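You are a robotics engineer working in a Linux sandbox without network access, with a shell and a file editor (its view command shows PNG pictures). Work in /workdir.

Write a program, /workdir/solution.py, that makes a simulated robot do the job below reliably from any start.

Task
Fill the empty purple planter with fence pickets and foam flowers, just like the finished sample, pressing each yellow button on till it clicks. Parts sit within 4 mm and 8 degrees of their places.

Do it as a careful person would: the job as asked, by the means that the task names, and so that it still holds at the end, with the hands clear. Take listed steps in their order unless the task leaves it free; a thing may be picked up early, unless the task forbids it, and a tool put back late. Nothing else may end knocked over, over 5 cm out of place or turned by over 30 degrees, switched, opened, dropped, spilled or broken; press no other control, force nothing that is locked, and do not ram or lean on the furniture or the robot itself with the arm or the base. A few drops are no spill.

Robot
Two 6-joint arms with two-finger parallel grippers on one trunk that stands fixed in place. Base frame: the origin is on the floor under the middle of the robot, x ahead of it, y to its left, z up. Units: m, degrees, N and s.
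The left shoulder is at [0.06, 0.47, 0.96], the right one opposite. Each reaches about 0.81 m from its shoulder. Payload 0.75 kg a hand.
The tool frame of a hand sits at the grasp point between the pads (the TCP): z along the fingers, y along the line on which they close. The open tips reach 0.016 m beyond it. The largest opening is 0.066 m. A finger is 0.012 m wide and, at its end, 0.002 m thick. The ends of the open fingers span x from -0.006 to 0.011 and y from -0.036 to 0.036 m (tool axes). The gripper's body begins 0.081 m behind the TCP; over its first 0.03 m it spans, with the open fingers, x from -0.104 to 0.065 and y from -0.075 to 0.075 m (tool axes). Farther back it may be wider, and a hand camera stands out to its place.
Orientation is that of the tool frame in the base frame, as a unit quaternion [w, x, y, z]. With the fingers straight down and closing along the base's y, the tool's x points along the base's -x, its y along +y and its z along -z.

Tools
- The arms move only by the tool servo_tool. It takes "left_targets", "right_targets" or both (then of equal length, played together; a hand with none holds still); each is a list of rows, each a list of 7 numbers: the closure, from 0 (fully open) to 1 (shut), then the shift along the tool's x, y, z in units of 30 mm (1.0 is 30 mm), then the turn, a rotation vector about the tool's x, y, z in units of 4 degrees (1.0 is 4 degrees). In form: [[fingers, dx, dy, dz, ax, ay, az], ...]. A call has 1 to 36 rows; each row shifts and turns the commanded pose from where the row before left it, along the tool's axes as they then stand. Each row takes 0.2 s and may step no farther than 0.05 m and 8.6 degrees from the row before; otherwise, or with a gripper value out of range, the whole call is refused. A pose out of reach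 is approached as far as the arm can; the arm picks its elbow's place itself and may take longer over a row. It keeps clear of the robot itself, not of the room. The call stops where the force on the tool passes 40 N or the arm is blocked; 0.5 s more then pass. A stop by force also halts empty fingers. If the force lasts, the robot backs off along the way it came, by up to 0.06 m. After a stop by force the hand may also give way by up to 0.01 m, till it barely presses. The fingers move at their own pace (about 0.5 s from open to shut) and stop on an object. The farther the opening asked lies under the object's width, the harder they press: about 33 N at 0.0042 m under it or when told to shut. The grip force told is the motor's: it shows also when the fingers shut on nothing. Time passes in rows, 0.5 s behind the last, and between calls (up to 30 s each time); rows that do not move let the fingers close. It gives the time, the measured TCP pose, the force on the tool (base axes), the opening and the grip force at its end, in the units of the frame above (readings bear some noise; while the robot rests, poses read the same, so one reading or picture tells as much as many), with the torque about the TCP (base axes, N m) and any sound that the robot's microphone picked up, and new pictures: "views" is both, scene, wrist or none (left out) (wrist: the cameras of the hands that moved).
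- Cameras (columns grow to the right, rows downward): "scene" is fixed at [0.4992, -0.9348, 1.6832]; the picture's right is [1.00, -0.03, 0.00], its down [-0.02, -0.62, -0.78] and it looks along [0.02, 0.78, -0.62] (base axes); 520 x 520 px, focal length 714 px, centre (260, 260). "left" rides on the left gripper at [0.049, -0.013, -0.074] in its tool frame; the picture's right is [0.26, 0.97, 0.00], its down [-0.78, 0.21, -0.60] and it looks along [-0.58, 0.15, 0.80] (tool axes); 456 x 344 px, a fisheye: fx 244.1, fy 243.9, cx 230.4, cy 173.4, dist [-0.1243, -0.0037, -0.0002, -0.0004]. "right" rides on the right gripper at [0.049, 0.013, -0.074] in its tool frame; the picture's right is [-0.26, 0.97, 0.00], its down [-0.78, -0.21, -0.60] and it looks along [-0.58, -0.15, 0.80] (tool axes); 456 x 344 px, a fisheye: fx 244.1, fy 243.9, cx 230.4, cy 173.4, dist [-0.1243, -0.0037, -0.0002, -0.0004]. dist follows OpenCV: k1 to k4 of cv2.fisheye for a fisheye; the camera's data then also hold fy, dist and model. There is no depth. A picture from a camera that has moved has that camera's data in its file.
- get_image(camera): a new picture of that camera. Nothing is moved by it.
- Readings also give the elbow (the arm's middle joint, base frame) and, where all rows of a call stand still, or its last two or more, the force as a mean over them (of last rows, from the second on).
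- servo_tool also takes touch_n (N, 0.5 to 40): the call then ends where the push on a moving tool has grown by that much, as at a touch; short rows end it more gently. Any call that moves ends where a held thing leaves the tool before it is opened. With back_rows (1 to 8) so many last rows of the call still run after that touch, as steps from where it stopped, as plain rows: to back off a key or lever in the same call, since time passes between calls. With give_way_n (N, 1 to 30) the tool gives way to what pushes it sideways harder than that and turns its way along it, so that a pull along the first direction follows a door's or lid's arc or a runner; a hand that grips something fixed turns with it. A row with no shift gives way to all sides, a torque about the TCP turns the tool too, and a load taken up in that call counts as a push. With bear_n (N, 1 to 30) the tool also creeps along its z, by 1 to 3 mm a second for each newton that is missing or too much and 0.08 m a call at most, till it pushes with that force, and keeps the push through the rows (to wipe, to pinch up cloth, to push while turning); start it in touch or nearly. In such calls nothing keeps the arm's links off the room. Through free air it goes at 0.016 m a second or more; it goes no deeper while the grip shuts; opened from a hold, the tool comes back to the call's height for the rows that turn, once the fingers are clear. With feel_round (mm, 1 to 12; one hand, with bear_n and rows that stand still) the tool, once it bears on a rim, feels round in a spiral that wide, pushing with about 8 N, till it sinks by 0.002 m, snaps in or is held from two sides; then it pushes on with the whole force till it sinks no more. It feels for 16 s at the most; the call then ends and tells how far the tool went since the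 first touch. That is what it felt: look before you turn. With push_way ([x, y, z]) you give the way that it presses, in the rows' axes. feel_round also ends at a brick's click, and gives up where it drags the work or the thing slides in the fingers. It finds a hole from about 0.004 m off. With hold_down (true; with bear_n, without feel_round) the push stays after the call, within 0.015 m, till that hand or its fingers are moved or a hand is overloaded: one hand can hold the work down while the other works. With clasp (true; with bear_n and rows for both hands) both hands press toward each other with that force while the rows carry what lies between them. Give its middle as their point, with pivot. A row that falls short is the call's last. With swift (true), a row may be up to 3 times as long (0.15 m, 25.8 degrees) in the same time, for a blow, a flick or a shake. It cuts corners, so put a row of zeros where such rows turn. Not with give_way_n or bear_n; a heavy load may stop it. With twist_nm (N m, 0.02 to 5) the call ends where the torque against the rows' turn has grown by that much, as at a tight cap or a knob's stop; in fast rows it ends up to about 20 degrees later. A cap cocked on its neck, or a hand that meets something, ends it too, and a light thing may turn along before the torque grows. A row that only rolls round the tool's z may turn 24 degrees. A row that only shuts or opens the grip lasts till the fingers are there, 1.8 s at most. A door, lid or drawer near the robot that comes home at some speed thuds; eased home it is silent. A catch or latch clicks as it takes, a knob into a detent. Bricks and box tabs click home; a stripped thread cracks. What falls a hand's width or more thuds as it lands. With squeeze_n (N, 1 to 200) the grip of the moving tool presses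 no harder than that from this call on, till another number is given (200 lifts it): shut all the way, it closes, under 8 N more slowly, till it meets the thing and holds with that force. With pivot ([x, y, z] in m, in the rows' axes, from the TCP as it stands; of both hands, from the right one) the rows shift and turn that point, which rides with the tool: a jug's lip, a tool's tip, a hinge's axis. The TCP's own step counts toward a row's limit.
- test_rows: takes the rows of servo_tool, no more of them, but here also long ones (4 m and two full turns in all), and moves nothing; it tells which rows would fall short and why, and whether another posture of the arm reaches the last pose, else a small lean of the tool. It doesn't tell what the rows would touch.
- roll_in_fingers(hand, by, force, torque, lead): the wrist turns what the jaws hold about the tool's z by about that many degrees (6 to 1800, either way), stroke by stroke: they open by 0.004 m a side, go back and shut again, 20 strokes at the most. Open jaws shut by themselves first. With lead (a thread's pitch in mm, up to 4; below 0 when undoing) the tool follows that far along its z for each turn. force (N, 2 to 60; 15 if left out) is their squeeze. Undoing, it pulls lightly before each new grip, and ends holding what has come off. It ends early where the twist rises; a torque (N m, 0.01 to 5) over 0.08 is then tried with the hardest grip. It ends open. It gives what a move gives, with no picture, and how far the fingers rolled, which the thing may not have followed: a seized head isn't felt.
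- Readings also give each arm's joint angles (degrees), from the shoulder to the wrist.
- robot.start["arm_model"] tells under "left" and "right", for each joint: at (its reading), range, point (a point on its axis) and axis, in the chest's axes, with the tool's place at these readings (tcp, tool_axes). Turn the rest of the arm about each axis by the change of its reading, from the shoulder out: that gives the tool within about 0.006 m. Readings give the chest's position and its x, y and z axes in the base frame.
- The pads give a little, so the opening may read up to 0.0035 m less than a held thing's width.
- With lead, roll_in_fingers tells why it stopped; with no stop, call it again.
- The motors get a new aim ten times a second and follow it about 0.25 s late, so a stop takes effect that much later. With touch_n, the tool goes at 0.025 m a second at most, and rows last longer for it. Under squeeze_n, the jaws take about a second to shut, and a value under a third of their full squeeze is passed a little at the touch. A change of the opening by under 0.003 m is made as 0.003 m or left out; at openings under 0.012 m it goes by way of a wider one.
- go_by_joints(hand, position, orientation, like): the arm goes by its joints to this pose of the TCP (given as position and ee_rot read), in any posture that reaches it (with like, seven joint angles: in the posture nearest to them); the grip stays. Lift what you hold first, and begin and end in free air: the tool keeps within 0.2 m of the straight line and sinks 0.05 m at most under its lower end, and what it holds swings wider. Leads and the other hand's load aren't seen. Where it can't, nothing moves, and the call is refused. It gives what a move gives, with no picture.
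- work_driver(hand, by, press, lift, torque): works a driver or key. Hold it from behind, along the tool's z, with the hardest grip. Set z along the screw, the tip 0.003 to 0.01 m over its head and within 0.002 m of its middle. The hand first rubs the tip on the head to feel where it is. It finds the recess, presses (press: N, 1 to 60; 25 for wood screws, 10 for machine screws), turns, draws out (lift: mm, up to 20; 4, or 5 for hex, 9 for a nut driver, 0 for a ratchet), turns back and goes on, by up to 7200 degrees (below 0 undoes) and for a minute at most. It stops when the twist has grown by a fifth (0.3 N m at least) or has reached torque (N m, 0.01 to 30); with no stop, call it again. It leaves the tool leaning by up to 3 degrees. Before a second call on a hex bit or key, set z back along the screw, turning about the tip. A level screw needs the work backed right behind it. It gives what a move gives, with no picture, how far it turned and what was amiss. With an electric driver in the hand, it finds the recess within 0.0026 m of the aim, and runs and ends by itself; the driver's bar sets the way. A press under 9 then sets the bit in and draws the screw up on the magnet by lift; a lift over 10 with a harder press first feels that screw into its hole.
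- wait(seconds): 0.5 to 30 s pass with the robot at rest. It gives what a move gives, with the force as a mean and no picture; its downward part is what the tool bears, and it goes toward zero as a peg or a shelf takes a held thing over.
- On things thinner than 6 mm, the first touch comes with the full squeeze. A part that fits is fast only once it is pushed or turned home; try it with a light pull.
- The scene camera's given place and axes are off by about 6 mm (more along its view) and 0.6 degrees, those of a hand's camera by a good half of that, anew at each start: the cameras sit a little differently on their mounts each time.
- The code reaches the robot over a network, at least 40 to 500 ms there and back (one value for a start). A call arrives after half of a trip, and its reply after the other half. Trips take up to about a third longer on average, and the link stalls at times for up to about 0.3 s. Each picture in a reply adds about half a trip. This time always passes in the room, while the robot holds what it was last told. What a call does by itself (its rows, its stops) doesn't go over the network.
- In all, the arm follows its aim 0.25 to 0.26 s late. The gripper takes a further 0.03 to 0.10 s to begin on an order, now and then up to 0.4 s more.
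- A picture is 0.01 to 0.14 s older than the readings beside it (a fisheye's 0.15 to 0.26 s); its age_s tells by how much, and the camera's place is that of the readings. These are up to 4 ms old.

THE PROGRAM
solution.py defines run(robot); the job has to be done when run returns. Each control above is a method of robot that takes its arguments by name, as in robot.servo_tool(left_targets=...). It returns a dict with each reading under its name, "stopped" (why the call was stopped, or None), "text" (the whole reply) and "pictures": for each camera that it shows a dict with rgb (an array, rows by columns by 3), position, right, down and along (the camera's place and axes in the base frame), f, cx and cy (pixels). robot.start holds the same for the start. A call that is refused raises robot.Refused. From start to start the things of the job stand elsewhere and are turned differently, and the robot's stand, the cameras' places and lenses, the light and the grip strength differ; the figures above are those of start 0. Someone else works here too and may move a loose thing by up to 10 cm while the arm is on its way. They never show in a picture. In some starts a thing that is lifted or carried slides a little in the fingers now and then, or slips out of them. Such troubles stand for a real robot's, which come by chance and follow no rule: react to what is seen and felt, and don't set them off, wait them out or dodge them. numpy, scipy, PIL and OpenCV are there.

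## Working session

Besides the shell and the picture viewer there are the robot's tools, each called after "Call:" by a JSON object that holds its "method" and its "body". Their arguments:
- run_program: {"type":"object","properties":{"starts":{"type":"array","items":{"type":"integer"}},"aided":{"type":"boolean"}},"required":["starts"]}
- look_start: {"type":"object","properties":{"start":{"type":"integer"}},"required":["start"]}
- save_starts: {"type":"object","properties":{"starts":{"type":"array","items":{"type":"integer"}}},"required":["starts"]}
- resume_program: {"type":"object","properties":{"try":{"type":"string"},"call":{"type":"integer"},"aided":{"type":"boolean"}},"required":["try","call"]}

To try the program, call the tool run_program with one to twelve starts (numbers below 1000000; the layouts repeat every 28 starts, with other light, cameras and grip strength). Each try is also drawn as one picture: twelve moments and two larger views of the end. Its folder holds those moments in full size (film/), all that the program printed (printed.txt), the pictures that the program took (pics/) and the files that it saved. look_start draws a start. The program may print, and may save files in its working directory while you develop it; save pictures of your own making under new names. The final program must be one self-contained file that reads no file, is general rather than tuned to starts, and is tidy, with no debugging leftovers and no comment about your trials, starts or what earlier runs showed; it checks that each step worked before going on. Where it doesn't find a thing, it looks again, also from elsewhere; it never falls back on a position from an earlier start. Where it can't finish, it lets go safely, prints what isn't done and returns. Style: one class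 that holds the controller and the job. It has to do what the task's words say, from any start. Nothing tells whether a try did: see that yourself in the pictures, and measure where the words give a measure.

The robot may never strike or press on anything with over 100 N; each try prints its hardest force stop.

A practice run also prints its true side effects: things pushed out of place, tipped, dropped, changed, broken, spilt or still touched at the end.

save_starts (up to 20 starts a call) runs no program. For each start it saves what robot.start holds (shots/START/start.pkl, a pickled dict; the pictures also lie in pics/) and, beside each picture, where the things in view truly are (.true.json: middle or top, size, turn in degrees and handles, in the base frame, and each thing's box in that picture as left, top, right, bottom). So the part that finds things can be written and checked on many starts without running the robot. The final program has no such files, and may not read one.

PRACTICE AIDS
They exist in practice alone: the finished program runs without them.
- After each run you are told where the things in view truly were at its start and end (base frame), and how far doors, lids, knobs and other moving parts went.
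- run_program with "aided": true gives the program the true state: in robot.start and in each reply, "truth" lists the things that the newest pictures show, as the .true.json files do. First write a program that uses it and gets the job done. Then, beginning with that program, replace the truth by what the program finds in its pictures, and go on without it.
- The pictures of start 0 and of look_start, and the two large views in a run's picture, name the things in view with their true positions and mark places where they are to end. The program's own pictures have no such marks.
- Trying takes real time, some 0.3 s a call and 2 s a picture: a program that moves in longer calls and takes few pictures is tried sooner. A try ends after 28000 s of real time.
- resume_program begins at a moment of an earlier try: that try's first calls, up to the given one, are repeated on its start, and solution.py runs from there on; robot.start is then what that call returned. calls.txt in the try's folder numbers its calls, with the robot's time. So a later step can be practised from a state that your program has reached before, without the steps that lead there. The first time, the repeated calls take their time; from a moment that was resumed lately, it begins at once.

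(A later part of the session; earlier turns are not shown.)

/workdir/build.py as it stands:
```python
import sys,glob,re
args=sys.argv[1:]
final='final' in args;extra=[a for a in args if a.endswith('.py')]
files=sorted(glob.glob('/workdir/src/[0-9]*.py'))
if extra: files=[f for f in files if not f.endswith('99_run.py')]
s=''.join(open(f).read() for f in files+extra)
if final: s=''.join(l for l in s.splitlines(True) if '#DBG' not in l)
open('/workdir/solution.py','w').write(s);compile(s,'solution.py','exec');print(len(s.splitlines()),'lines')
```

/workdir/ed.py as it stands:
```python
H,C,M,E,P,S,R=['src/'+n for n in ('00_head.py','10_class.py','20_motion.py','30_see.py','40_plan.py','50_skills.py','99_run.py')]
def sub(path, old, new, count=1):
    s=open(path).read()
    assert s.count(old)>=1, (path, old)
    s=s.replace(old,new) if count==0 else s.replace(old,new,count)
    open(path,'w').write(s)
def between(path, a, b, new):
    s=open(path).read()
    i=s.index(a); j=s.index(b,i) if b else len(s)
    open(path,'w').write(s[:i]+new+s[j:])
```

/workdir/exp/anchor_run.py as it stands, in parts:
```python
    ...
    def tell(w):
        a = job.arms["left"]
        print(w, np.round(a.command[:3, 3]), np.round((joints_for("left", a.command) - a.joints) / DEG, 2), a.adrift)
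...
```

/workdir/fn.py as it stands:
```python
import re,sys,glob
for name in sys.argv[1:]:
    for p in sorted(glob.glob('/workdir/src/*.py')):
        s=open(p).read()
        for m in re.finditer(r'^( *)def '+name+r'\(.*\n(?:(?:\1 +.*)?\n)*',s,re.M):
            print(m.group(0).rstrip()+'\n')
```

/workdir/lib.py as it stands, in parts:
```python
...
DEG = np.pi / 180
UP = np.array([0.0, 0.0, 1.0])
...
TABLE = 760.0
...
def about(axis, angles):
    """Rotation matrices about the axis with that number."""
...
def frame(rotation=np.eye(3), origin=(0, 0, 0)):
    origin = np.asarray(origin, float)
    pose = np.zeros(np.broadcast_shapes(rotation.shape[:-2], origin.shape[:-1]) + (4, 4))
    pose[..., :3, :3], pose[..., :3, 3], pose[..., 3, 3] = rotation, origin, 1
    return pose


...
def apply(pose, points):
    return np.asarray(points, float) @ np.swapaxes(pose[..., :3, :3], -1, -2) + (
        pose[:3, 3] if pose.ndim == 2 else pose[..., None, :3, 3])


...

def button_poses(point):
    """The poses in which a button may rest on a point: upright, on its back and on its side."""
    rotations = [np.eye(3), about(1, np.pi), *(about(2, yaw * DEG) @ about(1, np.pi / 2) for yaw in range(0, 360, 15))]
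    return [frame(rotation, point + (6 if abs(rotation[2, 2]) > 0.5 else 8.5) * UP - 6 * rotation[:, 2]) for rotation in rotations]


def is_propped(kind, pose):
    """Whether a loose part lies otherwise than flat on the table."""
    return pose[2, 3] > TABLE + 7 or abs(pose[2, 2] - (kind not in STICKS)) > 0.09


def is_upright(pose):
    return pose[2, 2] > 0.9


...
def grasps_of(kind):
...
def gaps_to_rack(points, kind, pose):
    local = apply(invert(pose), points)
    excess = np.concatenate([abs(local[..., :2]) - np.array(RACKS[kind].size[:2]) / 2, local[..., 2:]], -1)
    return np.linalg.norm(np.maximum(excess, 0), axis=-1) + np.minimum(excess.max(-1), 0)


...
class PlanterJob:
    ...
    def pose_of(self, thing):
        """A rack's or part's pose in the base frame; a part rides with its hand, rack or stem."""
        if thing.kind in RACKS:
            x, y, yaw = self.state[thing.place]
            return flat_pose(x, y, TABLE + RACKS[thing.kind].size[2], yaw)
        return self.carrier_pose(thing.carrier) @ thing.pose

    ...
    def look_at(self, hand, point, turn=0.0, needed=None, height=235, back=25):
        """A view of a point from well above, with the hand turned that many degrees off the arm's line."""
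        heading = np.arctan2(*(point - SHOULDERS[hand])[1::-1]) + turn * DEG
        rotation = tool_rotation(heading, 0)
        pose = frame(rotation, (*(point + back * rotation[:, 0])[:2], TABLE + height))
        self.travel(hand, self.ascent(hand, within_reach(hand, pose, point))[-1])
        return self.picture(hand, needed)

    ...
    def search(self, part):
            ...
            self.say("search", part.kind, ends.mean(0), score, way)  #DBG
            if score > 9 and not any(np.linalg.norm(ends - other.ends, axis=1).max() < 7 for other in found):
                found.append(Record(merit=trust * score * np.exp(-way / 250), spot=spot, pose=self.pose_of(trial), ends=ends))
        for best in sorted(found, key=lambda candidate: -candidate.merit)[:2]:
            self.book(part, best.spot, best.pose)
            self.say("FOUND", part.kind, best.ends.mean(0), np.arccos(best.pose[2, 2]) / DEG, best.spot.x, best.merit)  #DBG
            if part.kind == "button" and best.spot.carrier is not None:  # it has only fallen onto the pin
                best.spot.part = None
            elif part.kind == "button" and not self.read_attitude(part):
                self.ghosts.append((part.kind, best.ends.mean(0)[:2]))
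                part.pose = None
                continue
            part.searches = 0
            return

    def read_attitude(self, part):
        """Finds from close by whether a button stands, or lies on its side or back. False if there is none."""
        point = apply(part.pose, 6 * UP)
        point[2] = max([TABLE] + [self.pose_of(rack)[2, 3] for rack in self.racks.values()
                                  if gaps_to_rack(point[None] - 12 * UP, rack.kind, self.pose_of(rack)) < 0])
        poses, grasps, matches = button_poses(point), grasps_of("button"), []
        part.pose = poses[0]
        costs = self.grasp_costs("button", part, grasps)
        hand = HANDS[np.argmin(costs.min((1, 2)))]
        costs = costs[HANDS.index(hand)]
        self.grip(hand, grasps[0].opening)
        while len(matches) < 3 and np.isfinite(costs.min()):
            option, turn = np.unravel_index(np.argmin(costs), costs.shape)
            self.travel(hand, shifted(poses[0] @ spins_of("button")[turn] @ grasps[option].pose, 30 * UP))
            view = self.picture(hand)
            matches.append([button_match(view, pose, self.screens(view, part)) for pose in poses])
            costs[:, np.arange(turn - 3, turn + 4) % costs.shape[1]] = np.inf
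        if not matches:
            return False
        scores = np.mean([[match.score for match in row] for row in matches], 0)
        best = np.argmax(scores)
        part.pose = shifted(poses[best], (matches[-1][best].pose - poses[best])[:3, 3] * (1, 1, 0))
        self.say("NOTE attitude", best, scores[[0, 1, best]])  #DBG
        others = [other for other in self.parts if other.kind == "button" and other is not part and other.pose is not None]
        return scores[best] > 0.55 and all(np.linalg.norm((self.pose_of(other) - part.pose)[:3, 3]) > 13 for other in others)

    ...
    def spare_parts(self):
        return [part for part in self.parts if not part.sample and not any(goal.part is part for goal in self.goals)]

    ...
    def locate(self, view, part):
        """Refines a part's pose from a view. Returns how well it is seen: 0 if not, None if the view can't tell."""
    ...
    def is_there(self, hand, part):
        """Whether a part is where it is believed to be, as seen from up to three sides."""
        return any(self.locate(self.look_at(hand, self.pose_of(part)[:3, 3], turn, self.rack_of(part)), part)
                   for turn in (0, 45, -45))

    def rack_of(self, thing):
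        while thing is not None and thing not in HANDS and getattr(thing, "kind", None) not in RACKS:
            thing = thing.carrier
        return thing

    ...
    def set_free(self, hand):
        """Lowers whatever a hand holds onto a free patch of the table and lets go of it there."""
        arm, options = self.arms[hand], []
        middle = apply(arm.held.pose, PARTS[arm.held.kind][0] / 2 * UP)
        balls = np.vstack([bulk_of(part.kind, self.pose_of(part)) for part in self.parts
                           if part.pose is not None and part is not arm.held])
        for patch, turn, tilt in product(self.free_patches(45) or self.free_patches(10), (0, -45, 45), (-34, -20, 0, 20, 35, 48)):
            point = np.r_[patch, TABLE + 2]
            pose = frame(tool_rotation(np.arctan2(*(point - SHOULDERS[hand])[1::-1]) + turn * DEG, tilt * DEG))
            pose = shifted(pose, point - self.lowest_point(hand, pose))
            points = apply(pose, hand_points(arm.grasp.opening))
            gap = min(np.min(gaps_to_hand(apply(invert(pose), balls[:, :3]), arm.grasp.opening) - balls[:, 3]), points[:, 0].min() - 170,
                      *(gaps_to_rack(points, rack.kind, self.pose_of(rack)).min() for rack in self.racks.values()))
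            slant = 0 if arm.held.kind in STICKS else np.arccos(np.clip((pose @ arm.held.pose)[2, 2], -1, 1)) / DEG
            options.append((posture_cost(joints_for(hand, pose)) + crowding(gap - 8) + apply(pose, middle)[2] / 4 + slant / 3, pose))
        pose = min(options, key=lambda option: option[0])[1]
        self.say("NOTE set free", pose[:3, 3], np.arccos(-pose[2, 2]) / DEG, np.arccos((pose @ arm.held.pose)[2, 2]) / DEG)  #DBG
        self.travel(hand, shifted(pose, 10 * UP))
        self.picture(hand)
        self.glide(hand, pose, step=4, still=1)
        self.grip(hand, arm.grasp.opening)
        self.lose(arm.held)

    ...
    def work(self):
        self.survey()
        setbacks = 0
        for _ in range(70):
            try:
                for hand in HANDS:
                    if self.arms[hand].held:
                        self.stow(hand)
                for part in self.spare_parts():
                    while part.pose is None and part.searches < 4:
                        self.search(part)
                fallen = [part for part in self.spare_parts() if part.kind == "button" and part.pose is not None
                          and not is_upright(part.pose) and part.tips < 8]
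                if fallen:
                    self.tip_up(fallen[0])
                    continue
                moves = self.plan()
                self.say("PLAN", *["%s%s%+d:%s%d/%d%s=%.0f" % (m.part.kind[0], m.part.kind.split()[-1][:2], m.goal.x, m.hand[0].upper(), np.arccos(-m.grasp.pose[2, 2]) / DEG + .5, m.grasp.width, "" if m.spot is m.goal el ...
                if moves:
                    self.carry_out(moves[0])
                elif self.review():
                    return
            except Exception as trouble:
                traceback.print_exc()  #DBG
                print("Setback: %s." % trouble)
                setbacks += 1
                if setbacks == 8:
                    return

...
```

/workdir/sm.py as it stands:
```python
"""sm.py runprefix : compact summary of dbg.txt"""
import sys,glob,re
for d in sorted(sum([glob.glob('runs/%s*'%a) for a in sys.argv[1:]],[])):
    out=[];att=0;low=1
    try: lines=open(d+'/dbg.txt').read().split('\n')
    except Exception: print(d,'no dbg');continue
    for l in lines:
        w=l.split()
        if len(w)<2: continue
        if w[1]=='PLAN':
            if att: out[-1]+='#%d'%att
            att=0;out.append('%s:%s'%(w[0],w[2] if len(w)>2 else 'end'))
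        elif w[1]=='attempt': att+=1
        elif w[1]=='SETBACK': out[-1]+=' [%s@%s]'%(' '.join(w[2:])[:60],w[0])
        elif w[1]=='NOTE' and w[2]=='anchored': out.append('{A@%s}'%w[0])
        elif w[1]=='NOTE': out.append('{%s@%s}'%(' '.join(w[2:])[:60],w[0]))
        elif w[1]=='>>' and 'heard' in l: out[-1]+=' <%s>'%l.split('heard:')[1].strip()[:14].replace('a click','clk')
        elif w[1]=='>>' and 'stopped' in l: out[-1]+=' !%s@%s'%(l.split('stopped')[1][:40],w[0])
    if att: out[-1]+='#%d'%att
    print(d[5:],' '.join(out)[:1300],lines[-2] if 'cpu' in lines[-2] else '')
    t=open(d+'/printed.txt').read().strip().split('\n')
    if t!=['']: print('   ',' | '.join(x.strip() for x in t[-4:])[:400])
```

```bash
cd /workdir && cat src/40_plan.py
```

```text
    # ------------------------------------------------------------ planning

    @staticmethod
    def station(rack, x):
        """The spot that a stick takes in a rack's hole or slot."""
        shape = RACKS[rack.kind]
        y, depth = (shape.hole_y, shape.hole_depth) if x in HOLE_X else (shape.slot_y, shape.slot_depth)
        return Record(carrier=rack, x=x, pose=frame(origin=(x, y, -depth)), sunk=depth)

    def goal(self, kind, x, stem=None, yaw=0.0, below=None):
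        """The spot that a part takes in the finished planter, on top of the goal below it."""
        spot = self.station(self.racks["planter"], x)
        spot.kind, spot.below, spot.part, spot.tries = kind, below, None, 0
        if stem:
            height = PARTS[stem][0] - PIN + (PARTS[below.kind][0] if kind == "button" else 0)
            spot.pose, spot.sunk = spot.pose @ flat_pose(0, 0, height, yaw), 0
        return spot

    def spot_pose(self, spot):
        return self.carrier_pose(spot.carrier) @ spot.pose

    def relay_spots(self, kind):
        """Where a part could be set down for the other hand or for another grasp."""
        row = SLOT_X if kind in PICKETS else HOLE_X if kind in STEMS else ()
        spots = [self.station(self.racks[name], x) for name in ("holder", "planter") for x in row]
        yaws = np.arange(8) * np.pi / 4 if kind in STICKS else [0]
        poses = [lying_pose(kind, x, y, yaw) for x, y in self.free_patches(24 if kind in STICKS else 38) for yaw in yaws]
        return spots + [Record(carrier=None, x=None, pose=pose, sunk=0) for pose in poses
                        if self.clearance(bulk_of(kind, pose)[:, :3]).min() > 12]

    def is_free(self, spot):
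        return spot.carrier is None or not any(part.carrier is spot.carrier and part.x == spot.x for part in self.parts)

    def clearance(self, points):
        """How far points near the table are from all known things and from the clutter around them."""
        margins = np.array([cv2.pointPolygonTest(self.area, point, True) for point in points[:, :2].tolist()]) + 25
        for rack in self.racks.values():
            margins = np.minimum(margins, gaps_to_rack(points, rack.kind, self.pose_of(rack)))
        for part in self.parts:
            if part.carrier is None and part.pose is not None:
                balls = bulk_of(part.kind, part.pose)
                margins = np.minimum(margins, np.min(np.linalg.norm(points[:, None] - balls[:, :3], axis=2) - balls[:, 3], 1))
        return margins

    def free_patches(self, radius):
        """Points on the table, among the things of the job, with nothing known within that radius."""
        points = grid(200, 400, 0, step=10) + (400, 50, TABLE)
        margins = self.clearance(points)
        patches = []
        for index in np.argsort(abs(points[:, 1]) + 0.5 * abs(points[:, 0] - 320) - np.minimum(margins, radius + 30)):
            if margins[index] > radius and all(np.linalg.norm(points[index, :2] - other) > 60 for other in patches):
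                patches.append(points[index, :2])
        return patches[:7]

    def obstacles(self):
        """All parts where they are and all goals as if filled; each is a list of balls."""
        things = [part for part in self.parts if part.pose is not None and part.carrier not in HANDS]
        things += [goal for goal in self.goals if goal.part is None]
        return Record(things=things, balls=[bulk_of(thing.kind, self.spot_pose(thing)) for thing in things])

    def rate_spot(self, kind, spot, obstacles, grasps, placing, spare_reach=3):
        """What each hand, grasp and spin of the part cost at a spot, and their gaps to the obstacles."""
        pose = self.spot_pose(spot)
        tools = pose @ spins_of(kind)[None] @ np.array([option.pose for option in grasps])[:, None]
        cost = []
        for hand in HANDS:
            outward = unit((pose[:3, 3] - SHOULDERS[hand]) * (1, 1, 0))
            upright, leaning = (np.maximum(*[posture_cost(joints_for(hand, shifted(tools, reach * outward + lift * UP)))
                                             for lift in (0, (spot.sunk or PIN) + 8)])
                                for reach in (spare_reach, spare_reach - 10))
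            cost.append(np.minimum(upright, leaning + 14))
        cost = np.array(cost)
        if placing and spot.sunk:  # the hand's camera has to see the stick's foot
            feet = np.array([invert(option.pose)[:3, 3] for option in grasps])
            cost[:, feet[:, 0] - 49 > 0.06 * (feet[:, 2] + 74)] = np.inf
        which = np.nonzero(np.isfinite(cost).any(0))
        tools, openings = tools[which], np.array([option.opening for option in grasps])[which[0]]
        points = np.array([apply(tool, hand_points(opening)) for tool, opening in zip(tools, openings)])
        points = points.reshape(len(tools), len(hand_points(0)), 3)
        fixed = np.where(points[:, :4, 2].min(1) < TABLE - 2.5, -np.inf, points[:, 8:, 2].min(1) - TABLE)
        for rack in self.racks.values():
            fixed = np.minimum(fixed, gaps_to_rack(points, rack.kind, self.pose_of(rack)).min(1))
        # The far side of the desk is cluttered and the robot's own frame is on the near side.
        ahead = np.where(points[..., 2] < SAFE_HEIGHT, points[..., 0], pose[0, 3])
        beyond = np.maximum(ahead.max(1) - max(490, pose[0, 3] + 25), 0) + 2 * np.maximum(215 - ahead.min(1), 0)
        cost[:, which[0], which[1]] += np.where(beyond < 100, 2 * (beyond / 25) ** 2, np.inf)
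        gaps = np.full((len(tools), len(obstacles.things)), np.inf)
        for column, (thing, balls) in enumerate(zip(obstacles.things, obstacles.balls)):
            same_flower = spot.x is not None and self.rack_of(thing) is self.rack_of(spot) and thing.x == spot.x
            near = np.linalg.norm(balls[:, :2] - pose[:2, 3], axis=1).min() < 260
            if near and len(tools) and thing is not spot and not same_flower:
                distances = gaps_to_hand(apply(invert(tools), balls[:, :3]), openings[:, None])
                gaps[:, column] = np.min(distances - balls[:, 3], 1)
        fallen = spot.carrier is None and getattr(spot, "last_seen", None) is not None  # worth brushing past other parts
        return Record(cost=cost + np.array([option.cost for option in grasps])[:, None], which=which, gaps=gaps,
                      fixed=fixed, leeway=5.0 * fallen)

    @staticmethod
    def spot_costs(rating, present, least_gap=-1.5):
        """The costs by hand, grasp and spin while those obstacles are present."""
        cost = rating.cost.copy()
        gaps = rating.gaps[:, present].min(1, initial=np.inf)
        blocked = np.minimum(gaps + rating.leeway, rating.fixed) < least_gap
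        cost[:, rating.which[0], rating.which[1]] += np.where(blocked, np.inf, crowding(np.minimum(gaps, rating.fixed)))
        return cost

    def grasp_costs(self, kind, spot, grasps, least_gap=-1.5, spare_reach=3):
        """The costs by hand, grasp and spin at a spot, as things stand."""
        obstacles = self.obstacles()
        present = np.array([not hasattr(thing, "below") for thing in obstacles.things])
        return self.spot_costs(self.rate_spot(kind, spot, obstacles, grasps, False, spare_reach), present, least_gap)

    def route(self, part, goal, present, search):
        """The cheapest way to a goal, by way of relay spots if need be: its cost and its first move."""
        def costs(spot, placing):
            key = (id(spot), part.kind, placing and bool(spot.sunk))
            if key not in search.ratings:
                search.ratings[key] = self.rate_spot(part.kind, spot, search.obstacles, grasps_of(part.kind), placing)
            return self.spot_costs(search.ratings[key], present)

        def taken(spot):
            return spot.x is not None and any(thing.carrier is spot.carrier and thing.x == spot.x and thing.kind in STICKS
                                              for thing, here in zip(search.obstacles.things, present) if here)

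        if part.kind in STICKS and taken(goal):
            return np.inf, None
        spots = [part, goal]
        for extra in ("stations", "table"):
            picks = np.array([costs(spot, False) for spot in spots])
            for side, option in part.failures:
                picks[:, side, option] += 3
            places = np.array([costs(spot, True) for spot in spots[1:]])
            moves = picks.min(3)[:, None] + places.min(3)[None]
            risks = [10 if spot.sunk or part.kind not in STICKS else 22 for spot in spots[1:]]
            legs = moves.min((2, 3)) + risks
            onward = np.r_[0, np.full(len(spots) - 2, np.inf)]
            for _ in range(3):
                onward = np.minimum(onward, (legs[1:] + onward).min(1))
            first = np.argmin(legs[0] + onward)
            total = legs[0, first] + onward[first]
            if total < 24 + 26 * (len(spots) > 2) or len(spots) > 2 and extra == "table":
                break
            if part.kind not in search.relays:
                search.relays[part.kind] = self.relay_spots(part.kind)
            spots = spots[:2] + [spot for spot in search.relays[part.kind] if not taken(spot)]
        side, option = np.unravel_index(np.argmin(moves[0, first]), moves.shape[2:])
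        turn = np.argmin(picks[0, side, option])
        return total, Record(part=part, goal=goal, spot=spots[1 + first], hand=HANDS[side], grasp=grasps_of(part.kind)[option],
                             spin=spins_of(part.kind)[turn], choice=(side, option), cost=total)

    def plan(self):
        """Orders the open goals so that the hands have room, pickets first if possible; a list of moves."""
        obstacles = self.obstacles()
        search = Record(obstacles=obstacles, ratings={}, relays={})
        column = {id(thing): index for index, thing in enumerate(obstacles.things)}
        spare = [part for part in self.spare_parts() if id(part) in column and (part.kind != "button" or is_upright(part.pose))]
        goals = [goal for goal in self.goals if goal.part is None and goal.tries < 8]
        beam = [(0.0, np.array([not hasattr(thing, "below") for thing in obstacles.things]), [])]
        while True:
            longer = {}
            for cost, present, moves in beam:
                ready = [goal for goal in goals if not present[column[id(goal)]]
                         and (goal.below is None or goal.below.part or present[column[id(goal.below)]])]
                fence_open = any(goal.kind in PICKETS for goal in ready)
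                for goal, part in product(ready, spare):
                    if part.kind != goal.kind or not present[column[id(part)]]:
                        continue
                    after = present.copy()
                    after[column[id(part)]] = False
                    step, move = self.route(part, goal, after, search)
                    after[column[id(goal)]] = True
                    total = cost + step + 4 * (fence_open and goal.kind not in PICKETS)
                    if total < longer.get(after.tobytes(), (np.inf,))[0]:
                        longer[after.tobytes()] = (total, after, moves + [move])
            if not longer:
                return min(beam, key=lambda entry: entry[0])[2]
            # Keep the cheapest way to each set of filled goals.
            filled = [column[id(goal)] for goal in goals]
            best = {entry[1][filled].tobytes(): entry for entry in sorted(longer.values(), key=lambda entry: -entry[0])}
            beam = list(best.values())

    def spare_parts(self):
        return [part for part in self.parts if not part.sample and not any(goal.part is part for goal in self.goals)]
```

```bash
cd /workdir && cat > /tmp/e.py <<'EOF'
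from ed import *
sub(E, '''            elif part.kind == "button" and not self.read_attitude(part):
''', '''            elif part.kind == "button" and best.ends.mean(0)[2] > TABLE + 16:  # how it lies is read once it is on the table
                part.pose = frame(origin=best.ends.mean(0) - 6 * UP)
            elif part.kind == "button" and not self.read_attitude(part):
''')
sub(E, '''        point = apply(part.pose, 6 * UP)
        point[2] = max([TABLE] + [self.pose_of(rack)[2, 3] for rack in self.racks.values()
                                  if gaps_to_rack(point[None] - 12 * UP, rack.kind, self.pose_of(rack)) < 0])
        poses, grasps, matches = button_poses(point), grasps_of("button"), []
''', '''        poses, grasps, matches = button_poses(*apply(part.pose, 6 * UP)[:2]), grasps_of("button"), []
''')
sub(H, '''def button_poses(point):
    """The poses in which a button may rest on a point: upright, on its back and on its side."""
    rotations = [np.eye(3), about(1, np.pi), *(about(2, yaw * DEG) @ about(1, np.pi / 2) for yaw in range(0, 360, 15))]
    return [frame(rotation, point + (6 if abs(rotation[2, 2]) > 0.5 else 8.5) * UP - 6 * rotation[:, 2]) for rotation in rotations]
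''', '''def button_poses(x, y):
    """The poses in which a button may rest on the table: upright, on its back and on its side."""
    rotations = [np.eye(3), about(1, np.pi), *(about(2, yaw * DEG) @ about(1, np.pi / 2) for yaw in range(0, 360, 15))]
    return [frame(rotation, (x, y, TABLE + (6 if abs(rotation[2, 2]) > 0.5 else 8.5)) - 6 * rotation[:, 2])
            for rotation in rotations]
''')
sub(R, '''                fallen = [part for part in self.spare_parts() if part.kind == "button" and part.pose is not None
                          and not is_upright(part.pose) and part.tips < 8]
''', '''                fallen = [part for part in self.spare_parts() if part.kind == "button" and part.pose is not None
                          and part.carrier is None and is_propped(part.kind, part.pose) and part.tips < 8]
''')
sub(S, '''        """Whether a part is where it is believed to be, as seen from up to three sides."""
        return any(self.locate(self.look_at(hand, self.pose_of(part)[:3, 3], turn, self.rack_of(part)), part)
                   for turn in (0, 45, -45))
''', '''        """Whether a part is where it is believed to be, as far as views from up to three sides can tell."""
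        missed = False
        for turn in (0, 45, -45):
            seen = self.locate(self.look_at(hand, self.pose_of(part)[:3, 3], turn, self.rack_of(part)), part)
            if seen:
                return True
            missed |= seen is not None
        return not missed
''')
sub(S, "+ apply(pose, middle)[2] / 4 + slant / 3, pose))", "+ apply(pose, middle)[2] / 4 + 0.7 * slant, pose))")
sub(S, "(0, -45, 45), (-34, -20, 0, 20, 35, 48)):", "(0, -45, 45), (-34, -20, 0, 20, 35, 48, 56)):")
EOF
PYTHONPATH=.:$PYTHONPATH python3 /tmp/e.py && python3 build.py && python3 fn.py posture_cost crowding sightings_in_space button_match
```

```text
2327 lines
def posture_cost(joints):
    """How awkward a posture is: a stretched elbow reads forces badly, a straight wrist turns over."""
    angles = np.moveaxis(joints / DEG, -1, 0)
    cost = (4 * (np.maximum(50 - angles[2], 0) / 18) ** 2 + 3 * (np.maximum(angles[1] - 59, 0) / 7) ** 2
            + 1.5 * (np.maximum(38 - angles[4], 0) / 15) ** 2 + 0.5 * (angles[3] / 90) ** 2 + 0.6 * (angles[5] / 150) ** 4)
    return np.where(np.all((joints > JOINT_LOW) & (joints < JOINT_HIGH), -1), cost, np.inf)

def crowding(gaps):
    return 6 * (np.maximum(12 - gaps, 0) / 10) ** 2 + 20 * np.maximum(2 - gaps, 0)

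def sightings_in_space(views, screens, kind, centre):
    """Yields poses at any height and slant around a point of the table that are filled with a part's colour."""
    step, half = 3, PARTS[kind][0] / 2
    points = (grid(150, 150, 54, step=step) + centre + 56 * UP).reshape(101, 101, 37, 3)
    share = colour_share(views, screens, colour_of(kind), points, 0.15) ** 2
    share = gaussian_filter(share, 0.6) - 0.8 * gaussian_filter(share, 4)
    body = np.linspace(-0.9, 0.9, 13)[:, None] * half * UP if kind in STICKS else ring(15 if kind in BLOSSOMS else 4, 0, count=12)
    slants = [(heading, tilt) for tilt in np.arange(0, 91, 6) * DEG
              for heading in np.linspace(0, 2 * np.pi, int(60 * np.sin(tilt)) + 1, endpoint=False)]
    rotations = np.array([about(2, heading) @ about(1, tilt) for heading, tilt in slants])
    seeds = np.array(np.unravel_index(np.argsort(-share.ravel())[:1500], share.shape)).T
    if kind in BLOSSOMS:  # its eye has another colour
        seeds = np.unique((seeds[:500, None] + grid(3, 3, 0, step=3)).reshape(-1, 3), axis=0)[:2500]
    cells = seeds[:, None, None] + np.swapaxes(rotations @ body.T, 1, 2) / step
    scores = map_coordinates(share, np.moveaxis(cells, -1, 0), order=1).mean(2)
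    best, scores, middles = scores.argmax(1), scores.max(1), points[0, 0, 0] + seeds * step
    while scores.max() > 0.12:
        index = np.argmax(scores)
        yield frame(rotations[best[index]], middles[index])
        scores[np.linalg.norm(middles - middles[index], axis=1) < max(half, 20)] = 0

def button_match(view, pose, screens):
    """Fits a button at about that pose and scores it by its outline and by whether its hole shows."""
    start = best_shift(view, "button", pose, grid(12, 12, 0, step=1.5), screens).pose
    fit = fit_edges(view, "button", start, spread((3, 3, 1.5), 3, lever=-6 * pose[:3, 2]), screens, reaches=(3, 2, 2))
    hole, rim = (sample(view.rgb, project(view, apply(fit.pose, ring(radius, 0)))).mean() for radius in (1, 4.5))
    faces = unit(pose[:3, 3] - view.pose[:3, 3]) @ pose[:3, 2] > 0.4
    return Record(pose=fit.pose, score=fit.share + faces * np.clip(0.85 - hole / (rim + 1), -0.15, 0.15))
```

```bash
cd /workdir && python3 sm.py 038 | grep -v "Not done" | sed 's/=[0-9]*//g; s/ <snap>//g' | cut -c1-2500
```

```text
038_start251 75:tpi-22:R18/20>p+67#1 149:tpi-22:L25/20#1 221:spi-67:R18/20>p+67#2 307:spi-67:L48/20#2 406:tpi+22:R31/20#1 480:spi+67:R0/20>h-67#1 537:spi+67:R48/20#2 645:mst-55:R31/4#1 710:pbl-55:L10/42 ! in row 3 (left hand): the held thing le@744 [the pink blossom is not where it should be@744] 773:pbl-55:L18/42#1 837:bbu-55:L10/17 {DROP@870} [the button is not where it should be@872] 1014:sst+55:R10/4#1 1074:rbl+55:R10/42 [the short stem is not where it should be@1117] 1154:rbl+55:R18/42#1 1219:bbu+55:R10/17 {DROP@1252} [the button is not where it should be@1255] {attitude 0 [0.83 0.58 0.83]@1304} 1304:bbu+55:L36/17 [the button has moved@1329] 1329:bbu+55:L42/17#1 1384:bbu-55:R42/17 [the button doesn't go on@1444] {set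 free [330.75 -67.92 782.3 ] 35.0 6.99@1444} {attitude 1 [0.76 0.97 0.97]@1509} {tip up 180.0 right 0 8 53.47@1509} {set free [329.84 -64.34 784.66] 35.0 111.0@1529} {attitude 1 [0.77 0.92 0.92]@1595} {tip up 180.0 right 0 8 52.77@1595} {set free [329.94 -64.12 784.39] 35.0 111.0@1614} {attitude 1 [0.8 0.99 0.99]@1679} {tip up 180.0 right 0 8 53.03@1679} {set free [330.09 -64.85 784.85] 35.0 111.0@1706} {attitude 1 [0.76 1.03 1.03]@1771} {tip up 180.0 right 0 8 52.83@1771} {set free [329.95 -64.06 784.53] 35.0 111.0 2354 cpu 164.45
038_start253 74:tpi-22:R10/20#1 142:sst+55:R10/4#1 204:spi+67:R0/20#1 267:mst-55:R18/4#1 324:tpi+22:R10/20#1 383:spi-67:R48/20#1 445:rbl+55:L10/42#1 502:bbu+55:L10/17 {DROP@532} [the button is not where it should be@534] 670:pbl-55:R18/42#1 722:bbu-55:R31/17 {DROP@760} [the button is not where it should be@763] 909:bbu-55:L0/17#1 957:tst+0:R18/4#1 1020:obl+0:L0/42#1 1074:bbu+0:R36/17 {DROP@1114} [the button is not where it should be@1116] 1144:bbu+0:L0/17#1 1196:end 1211 cpu 91.82
038_start255 70:mst-55:R48/8#2 141:spi-67:R42/20>p+67#1 197:spi-67:L18/20#1 254:tpi-22:R42/20>p+67#1 309:tpi-22:L25/20#1 372:tst+0:R42/8#1 430:tpi+22:R42/20>p+67#1 482:tpi+22:L25/20#3 587:spi+67:R56/20#1 649:sst+55:R25/4#1 695:rbl+55:L42/42#1 742:pbl-55:L25/42#1 784:bbu+55:L10/17 {DROP@812} [the button is not where it should be@814] 834:obl+0:L0/42#1 883:bbu+0:L0/17 {DROP@912} [the button is not where it should be@914] 932:bbu+55:R25/17 ! in row 5 (right hand): the held thing l@958 [the button is not where it should be@958] 990:bbu+55:L25/17#3 1068:bbu+0:L0/17 [the button is not where it should be@1073] 1206:bbu-55:L10/17 {DROP@1234} [the button is not where it should be@1235] {attitude 4 [0.73 0.57 0.93]@1284} {tip up 90.0 left 5 8 19.63@1284} {set free [338.34 104.5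 777.24] 34.0 10.0@1307} {attitude 0 [0.97 0.84 0.97]@1373} 1373:bbu+0:L0/17#1 1418:end 1432 cpu 119.3
```

Call:
{"method": "run_program", "body": {"starts": [251,253,255,257], "aided": true}}

```text
start 251: the program ran to its end; ended at 1778 s after 1056 calls; force stops 0; side effects: none; picture: runs/039_start251/film.png
truly, at the start (base frame, m): doll planter middle [0.42, 0.049, 0.778], turned -94.0 degrees; short fence picket middle [0.444, -0.181, 0.816], turned -94.0 degrees; tall fence picket middle [0.44, -0.225, 0.828], turned -94.0 degrees; tall fence picket middle [0.449, -0.091, 0.828], turned -94.0 degrees; short fence picket middle [0.447, -0.136, 0.816], turned -94.0 degrees; medium flower stem middle [0.406, -0.156, 0.81], turned -94.0 degrees; foam blossom middle [0.304, -0.072, 0.764], turned -3.0 degrees; tall flower stem middle [0.403, -0.211, 0.823], turned -94.0 degrees; foam blossom middle [0.276, 0.087, 0.764], turned 159.0 degrees; short flower stem middle [0.41, -0.101, 0.799], turned -94.0 degrees; foam blossom middle [0.32, -0.004, 0.764], turned -8.0 degrees; flower button middle [0.345, -0.231, 0.766], turned -38.0 degrees; flower button middle [0.346, 0.103, 0.766], turned -9.0 degrees; flower button middle [0.505, 0.074, 0.766], turned 146.0 degrees; stick holder middle [0.428, -0.157, 0.771], turned -94.0 degrees; sample planter middle [0.386, 0.323, 0.829], turned -110.0 degrees
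truly, at the end (base frame, m): doll planter middle [0.42, 0.049, 0.778], turned -94.0 degrees; short fence picket middle [0.438, -0.02, 0.822], turned -94.0 degrees; tall fence picket middle [0.443, 0.025, 0.834], turned 86.0 degrees; tall fence picket middle [0.446, 0.069, 0.834], turned -94.0 degrees; short fence picket middle [0.449, 0.114, 0.822], turned -94.0 degrees; medium flower stem middle [0.412, 0.105, 0.819], turned -36.0 degrees; foam blossom middle [0.412, 0.105, 0.856], turned 84.0 degrees; tall flower stem middle [0.41, 0.048, 0.832], turned -109.0 degrees; foam blossom middle [0.413, 0.048, 0.882], turned 146.0 degrees; short flower stem middle [0.405, -0.005, 0.808], turned -144.0 degrees; foam blossom middle [0.404, -0.005, 0.834], turned -103.0 degrees; flower button middle [0.405, -0.005, 0.844], turned -135.0 degrees; flower button middle [0.412, 0.104, 0.866], turned 125.0 degrees; flower button middle [0.427, 0.039, 0.889], turned -108.0 degrees; sample planter middle [0.386, 0.323, 0.829], turned -110.0 degrees; foam strip middle [0.583, 0.47, 0.761], turned -95.0 degrees
truly, parts that move: glue gun trigger slides from 0 (shut) to 10 (open) mm: -0 at the start, -0 to -0 on the way, -0 at the end; punch lever turns from 0 (shut) to 20 (open) degrees: -0 at the start, -0 to -0 on the way, -0 at the end; punch ram slides from 0 (shut) to 22 (open) mm: 22 at the start, 22 to 22 on the way, 22 at the end; punch catch drawer slides from 0 (shut) to 62 (open) mm: 0 at the start, 0 to 0 on the way, 0 at the end; right desk drawer slides from 0 (shut) to 320 (open) mm: 0 at the start, 0 to 0 on the way, 0 at the end
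Not done: the button at +0 mm along the planter.

start 253: the program ran to its end; ended at 1243 s after 789 calls; force stops 0; side effects: none; picture: runs/039_start253/film.png
truly, at the start (base frame, m): doll planter middle [0.332, 0.041, 0.778], turned 171.0 degrees; short fence picket middle [0.467, -0.158, 0.816], turned -90.0 degrees; tall fence picket middle [0.466, -0.203, 0.828], turned -90.0 degrees; tall fence picket middle [0.466, -0.068, 0.828], turned -90.0 degrees; short fence picket middle [0.467, -0.113, 0.816], turned -90.0 degrees; medium flower stem middle [0.428, -0.135, 0.81], turned -90.0 degrees; foam blossom middle [0.347, -0.149, 0.764], turned 78.0 degrees; tall flower stem middle [0.428, -0.19, 0.823], turned -90.0 degrees; foam blossom middle [0.433, 0.164, 0.764], turned 105.0 degrees; short flower stem middle [0.428, -0.08, 0.799], turned -90.0 degrees; foam blossom middle [0.349, 0.141, 0.764], turned 49.0 degrees; flower button middle [0.347, -0.048, 0.766], turned -169.0 degrees; flower button middle [0.288, 0.139, 0.766], turned 70.0 degrees; sample planter middle [0.421, 0.357, 0.829], turned -90.0 degrees; punch lever middle [0.617, 0.235, 0.847], turned to -0.0 degrees (shut 0.0, open 20.0); glue dish middle [0.57, 0.105, 0.771], turned -90.0 degrees
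truly, at the end (base frame, m): doll planter middle [0.332, 0.041, 0.778], turned 171.0 degrees; short fence picket middle [0.261, 0.027, 0.822], turned -9.0 degrees; tall fence picket middle [0.35, 0.014, 0.834], turned -9.0 degrees; tall fence picket middle [0.305, 0.021, 0.834], turned -9.0 degrees; short fence picket middle [0.395, 0.005, 0.822], turned -9.0 degrees; foam blossom middle [0.387, 0.044, 0.856], turned 52.0 degrees; tall flower stem middle [0.333, 0.051, 0.832], turned -54.0 degrees; foam blossom middle [0.333, 0.05, 0.881], turned 170.0 degrees; foam blossom middle [0.279, 0.063, 0.834], turned 137.0 degrees; flower button middle [0.387, 0.044, 0.866], turned 104.0 degrees; flower button middle [0.279, 0.062, 0.844], turned -93.0 degrees; flower button middle [0.334, 0.038, 0.891], turned 157.0 degrees; sample planter middle [0.421, 0.357, 0.829], turned -90.0 degrees; foam strip middle [0.575, 0.41, 0.761], turned -87.0 degrees
truly, parts that move: punch lever turns from 0 (shut) to 20 (open) degrees: -0 at the start, -0 to -0 on the way, -0 at the end; glue gun switch slides from 0 (shut) to 9 (open) mm: 0 at the start, 0 to 0 on the way, 0 at the end; glue gun trigger slides from 0 (shut) to 10 (open) mm: -0 at the start, -0 to -0 on the way, -0 at the end; right desk drawer slides from 0 (shut) to 320 (open) mm: 0 at the start, 0 to 0 on the way, 0 at the end; punch catch drawer slides from 0 (shut) to 62 (open) mm: 0 at the start, 0 to 0 on the way, 0 at the end; punch ram slides from 0 (shut) to 22 (open) mm: 22 at the start, 22 to 22 on the way, 22 at the end
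Not done: the button at +0 mm along the planter.

start 255: the program ran to its end; ended at 1671 s after 1111 calls; force stops 0; side effects: none; picture: runs/039_start255/film.png
truly, at the start (base frame, m): doll planter middle [0.452, 0.106, 0.778], turned -80.0 degrees; short fence picket middle [0.475, -0.171, 0.816], turned -89.0 degrees; tall fence picket middle [0.475, -0.216, 0.828], turned -89.0 degrees; tall fence picket middle [0.473, -0.081, 0.828], turned -89.0 degrees; short fence picket middle [0.475, -0.126, 0.816], turned -89.0 degrees; medium flower stem middle [0.436, -0.149, 0.81], turned -89.0 degrees; foam blossom middle [0.335, -0.12, 0.764], turned 158.0 degrees; tall flower stem middle [0.437, -0.204, 0.823], turned -89.0 degrees; foam blossom middle [0.284, 0.059, 0.764], turned -63.0 degrees; short flower stem middle [0.435, -0.094, 0.799], turned -89.0 degrees; foam blossom middle [0.319, 0.279, 0.764], turned 146.0 degrees; flower button middle [0.32, 0.133, 0.766], turned 55.0 degrees; flower button middle [0.368, 0.058, 0.766], turned 13.0 degrees; flower button middle [0.351, 0.173, 0.766], turned -59.0 degrees; sample planter middle [0.447, 0.338, 0.829], turned -83.0 degrees; glue dish middle [0.57, 0.105, 0.771], turned -90.0 degrees
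truly, at the end (base frame, m): doll planter middle [0.451, 0.106, 0.778], turned -80.0 degrees; short fence picket middle [0.487, 0.043, 0.822], turned -80.0 degrees; tall fence picket middle [0.479, 0.088, 0.834], turned -79.0 degrees; tall fence picket middle [0.471, 0.132, 0.834], turned -80.0 degrees; short fence picket middle [0.464, 0.177, 0.822], turned -80.0 degrees; medium flower stem middle [0.43, 0.157, 0.819], turned -23.0 degrees; foam blossom middle [0.43, 0.157, 0.856], turned -141.0 degrees; foam blossom middle [0.439, 0.103, 0.881], turned -41.0 degrees; foam blossom middle [0.449, 0.049, 0.834], turned -140.0 degrees; flower button middle [0.449, 0.049, 0.844], turned 75.0 degrees; flower button middle [0.439, 0.103, 0.891], turned 128.0 degrees; flower button middle [0.43, 0.157, 0.866], turned -93.0 degrees; sample planter middle [0.447, 0.338, 0.829], turned -83.0 degrees; foam strip middle [0.579, 0.465, 0.761], turned -91.0 degrees; foam strip middle [0.575, 0.41, 0.761], turned -87.0 degrees
truly, parts that move: glue gun trigger slides from 0 (shut) to 10 (open) mm: -0 at the start, -0 to -0 on the way, -0 at the end; punch lever turns from 0 (shut) to 20 (open) degrees: -0 at the start, -0 to -0 on the way, -0 at the end; punch catch drawer slides from 0 (shut) to 62 (open) mm: 0 at the start, 0 to 0 on the way, 0 at the end; punch ram slides from 0 (shut) to 22 (open) mm: 22 at the start, 22 to 22 on the way, 22 at the end; glue gun switch slides from 0 (shut) to 9 (open) mm: 0 at the start, 0 to 0 on the way, 0 at the end; right desk drawer slides from 0 (shut) to 320 (open) mm: 0 at the start, 0 to 0 on the way, 0 at the end

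start 257: the program ran to its end; ended at 1652 s after 1120 calls; force stops 0; side effects: fb button on the floor; picture: runs/039_start257/film.png
truly, at the start (base frame, m): doll planter middle [0.455, 0.091, 0.778], turned -79.0 degrees; short fence picket middle [0.472, -0.154, 0.816], turned -84.0 degrees; tall fence picket middle [0.476, -0.199, 0.828], turned -84.0 degrees; tall fence picket middle [0.463, -0.064, 0.828], turned -84.0 degrees; short fence picket middle [0.468, -0.109, 0.816], turned -84.0 degrees; medium flower stem middle [0.432, -0.135, 0.81], turned -84.0 degrees; foam blossom middle [0.357, -0.077, 0.764], turned 126.0 degrees; tall flower stem middle [0.437, -0.19, 0.823], turned -84.0 degrees; foam blossom middle [0.298, 0.172, 0.764], turned -95.0 degrees; short flower stem middle [0.426, -0.08, 0.799], turned -84.0 degrees; foam blossom middle [0.309, 0.054, 0.764], turned 48.0 degrees; flower button middle [0.326, -0.213, 0.766], turned -28.0 degrees; flower button middle [0.271, -0.097, 0.766], turned 149.0 degrees; flower button middle [0.374, 0.131, 0.766], turned 155.0 degrees; stick holder middle [0.453, -0.133, 0.771], turned -84.0 degrees; glue dish middle [0.57, 0.105, 0.771], turned -90.0 degrees
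truly, at the end (base frame, m): doll planter middle [0.454, 0.091, 0.778], turned -79.0 degrees; short fence picket middle [0.492, 0.03, 0.822], turned -78.0 degrees; tall fence picket middle [0.483, 0.074, 0.834], turned -79.0 degrees; tall fence picket middle [0.472, 0.117, 0.834], turned -79.0 degrees; short fence picket middle [0.466, 0.162, 0.822], turned -79.0 degrees; foam blossom middle [0.431, 0.141, 0.856], turned -136.0 degrees; tall flower stem middle [0.443, 0.088, 0.832], turned -16.0 degrees; foam blossom middle [0.442, 0.088, 0.881], turned -18.0 degrees; foam blossom middle [0.455, 0.034, 0.834], turned -80.0 degrees; flower button middle [0.454, 0.035, 0.844], turned 78.0 degrees; flower button middle [0.432, 0.142, 0.866], turned -147.0 degrees; sample planter middle [0.365, 0.38, 0.829], turned -104.0 degrees; foam strip middle [0.583, 0.52, 0.761], turned -95.0 degrees; foam strip middle [0.579, 0.465, 0.761], turned -91.0 degrees; foam strip middle [0.575, 0.41, 0.761], turned -87.0 degrees
truly, parts that move: glue gun trigger slides from 0 (shut) to 10 (open) mm: -0 at the start, -0 to -0 on the way, -0 at the end; punch lever turns from 0 (shut) to 20 (open) degrees: -0 at the start, -0 to -0 on the way, -0 at the end; punch ram slides from 0 (shut) to 22 (open) mm: 22 at the start, 22 to 22 on the way, 22 at the end; punch catch drawer slides from 0 (shut) to 62 (open) mm: 0 at the start, 0 to 0 on the way, 0 at the end; right desk drawer slides from 0 (shut) to 320 (open) mm: 0 at the start, 0 to 0 on the way, 0 at the end; glue gun switch slides from 0 (shut) to 9 (open) mm: 0 at the start, 0 to 0 on the way, 0 at the end
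Not done: the button at +0 mm along the planter.
```

```bash
cd /workdir; python3 sm.py 039 | grep -v "Not done" | sed 's/=[0-9]*//g; s/ <snap>//g' | cut -c1-2800
```

```text
039_start251 76:tpi-22:R18/20>p+67#1 135:tpi-22:L31/20#2 227:spi-67:R18/20>p+67#2 306:spi-67:L42/20#1 378:tpi+22:R31/20#1 454:spi+67:R0/20>h-67#1 504:spi+67:R48/20 {eased 2.99@525}#2 595:mst-55:R31/4#1 652:pbl-55:L10/42#1 718:bbu-55:L10/17 {DROP@747} [the button is not where it should be@749] {tip up 0.0 left 4 8 75.5@770} {set free [331.6 -74.62 782.67] 20.0 5.0@799} {attitude 0 [0.93 0.79 0.93]@871} 871:bbu-55:L18/17#1 930:sst+55:R10/4#1 1003:rbl+55:R10/42#1 1056:bbu+55:R10/17 {DROP@1087} [the button is not where it should be@1090] {attitude 0 [0.97 0.82 0.97]@1138} 1138:bbu+55:L18/17 [the button doesn't go on@1201] {set free [336.57 -62. 783.56] 20.0 2.0@1201} {attitude 0 [0.9 0.77 0.9 ]@1268}#1 1268:bbu+55:L10/17#1 1329:tst+0:R25/4#7 1521:obl+0:L0/42#1 1579:bbu+0:L36/17 {DROP@1617} [the button is not where it should be@1618] 1758:end 1778 cpu 126.31
039_start253 75:tpi-22:R10/20#1 136:spi+67:R0/20#1 197:mst-55:R18/4#1 249:tpi+22:R10/20#1 316:spi-67:R42/20#1 376:sst+55:R10/4#1 429:rbl+55:L0/42#1 490:bbu+55:L0/17 {DROP@522} [the button is not where it should be@523] 543:bbu+55:L10/17 [the red blossom is not where it should be@604] {set free [515.38 55.05 785.84] 20.0 10.0@604} {attitude 0 [0.86 0.7 0.86]@675} 675:bbu+55:L31/17#1 730:pbl-55:L36/42#1 780:bbu-55:R25/17 {DROP@818} [the button is not where it should be@820] 848:bbu-55:L0/17#1 904:tst+0:R18/4#1 978:obl+0:L0/42#1 1040:bbu+0:R36/17 {DROP@1082} [the button is not where it should be@1083] 1223:end 1243 cpu 94.74
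039_start255 70:mst-55:R48/8#1 127:spi-67:R42/20>p+67#2 193:spi-67:L18/20#1 250:tpi-22:R42/20>p+67#1 309:tpi-22:L31/20#1 363:tst+0:R42/8#1 419:sst+55:R25/4#1 472:rbl+55:L10/42#1 526:tpi+22:R42/20>p+67#2 614:tpi+22:L25/20#1 680:spi+67:R42/20#2 751:pbl-55:L25/42#1 800:bbu+55:L10/17 {DROP@826} [the button is not where it should be@828] {tip up 0.0 left 3 8 18.52@849} {set free [337.69 220.25 780.82] 0.0 0.0@869} {attitude 0 [0.98 0.86 0.98]@924} 924:bbu+55:L10/17#1 972:obl+0:L0/42#1 1014:bbu+0:L0/17 {DROP@1043} [the button is not where it should be@1044] 1063:bbu-55:L10/17 {DROP@1091} [the button is not where it should be@1092] 1111:bbu+0:L0/17#1 1179:bbu-55:L18/17 [the button is not where it should be@1184] {attitude 23 [0.71 0.52 0.92]@1218} {tip up 90.0 left 3 8 35.01@1218} ! in row 3 (left hand): the held thing le@1235 [the button is not where it should be@1235] {attitude 23 [0.62 0.44 1. ]@1263} {tip up 90.0 left 3 8 37.9@1263} ! in row 3 (left hand): the held thing le@1282 [the button is not where it should be@1282] {attitude 22 [0.65 0.44 1. ]@1311} {tip up 90.0 left 2 7 1.71@1311} {set free [338.72 187.01 782.68] 56.0 72.07@1329} {attitude 15 [0.64 0.65 0.75]@1388} {tip up 90.0 left 5 8 20.86@1388} [the button is not  1671 cpu 146.66
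039_start257 105:mst-55:R48/8#2 182:spi-67:R48/20>p+22#2 254:spi-67:L18/20#1 309:tpi-22:R36/20>p+67#1 375:tpi-22:L36/20#3 463:tpi+22:R10/20>h-67#2 523:tpi+22:R48/20 {eased 4.0@538}#1 570:tst+0:R42/8#1 627:spi+67:R48/20#3 706:pbl-55:L18/42#1 758:sst+55:R25/4#2 829:rbl+55:R42/42#1 877:bbu-55:L18/17 {DROP@910} [the button is not where it should be@912] {tip up 0.0 left 4 8 73.57@930} {set free [348.97 -58.14 781.33] 20.0 5.0@952} {attitude 0 [0.97 0.84 0.97]@1015} 1015:bbu-55:L10/17#1 1075:bbu+55:R25/17 {DROP@1107} [the button is not where it should be@1109] {tip up 0.0 left 3 8 22.09@1135} {set free [342.29 -3.32 779.3 ] 0.0 0.0@1153} {attitude 0 [ 0. -0.14 0. ]@1216} {attitude 0 [ 0. -0.13 0. ]@1247} {attitude 0 [0.98 0.8 0.98]@1313} 1313:obl+0:L0/42#1 1359:bbu+55:R25/17#1 1411:bbu+0:L10/17 {DROP@1444} <thud> [the button is not where it should be@1445] 1463:bbu+0:L18/17 [the button is not where it should be@1485] {tip up 0.0 left 4 8 5.65@1505} [the button is not where it should be@1515] 1635:end 1652 cpu 138.67
```

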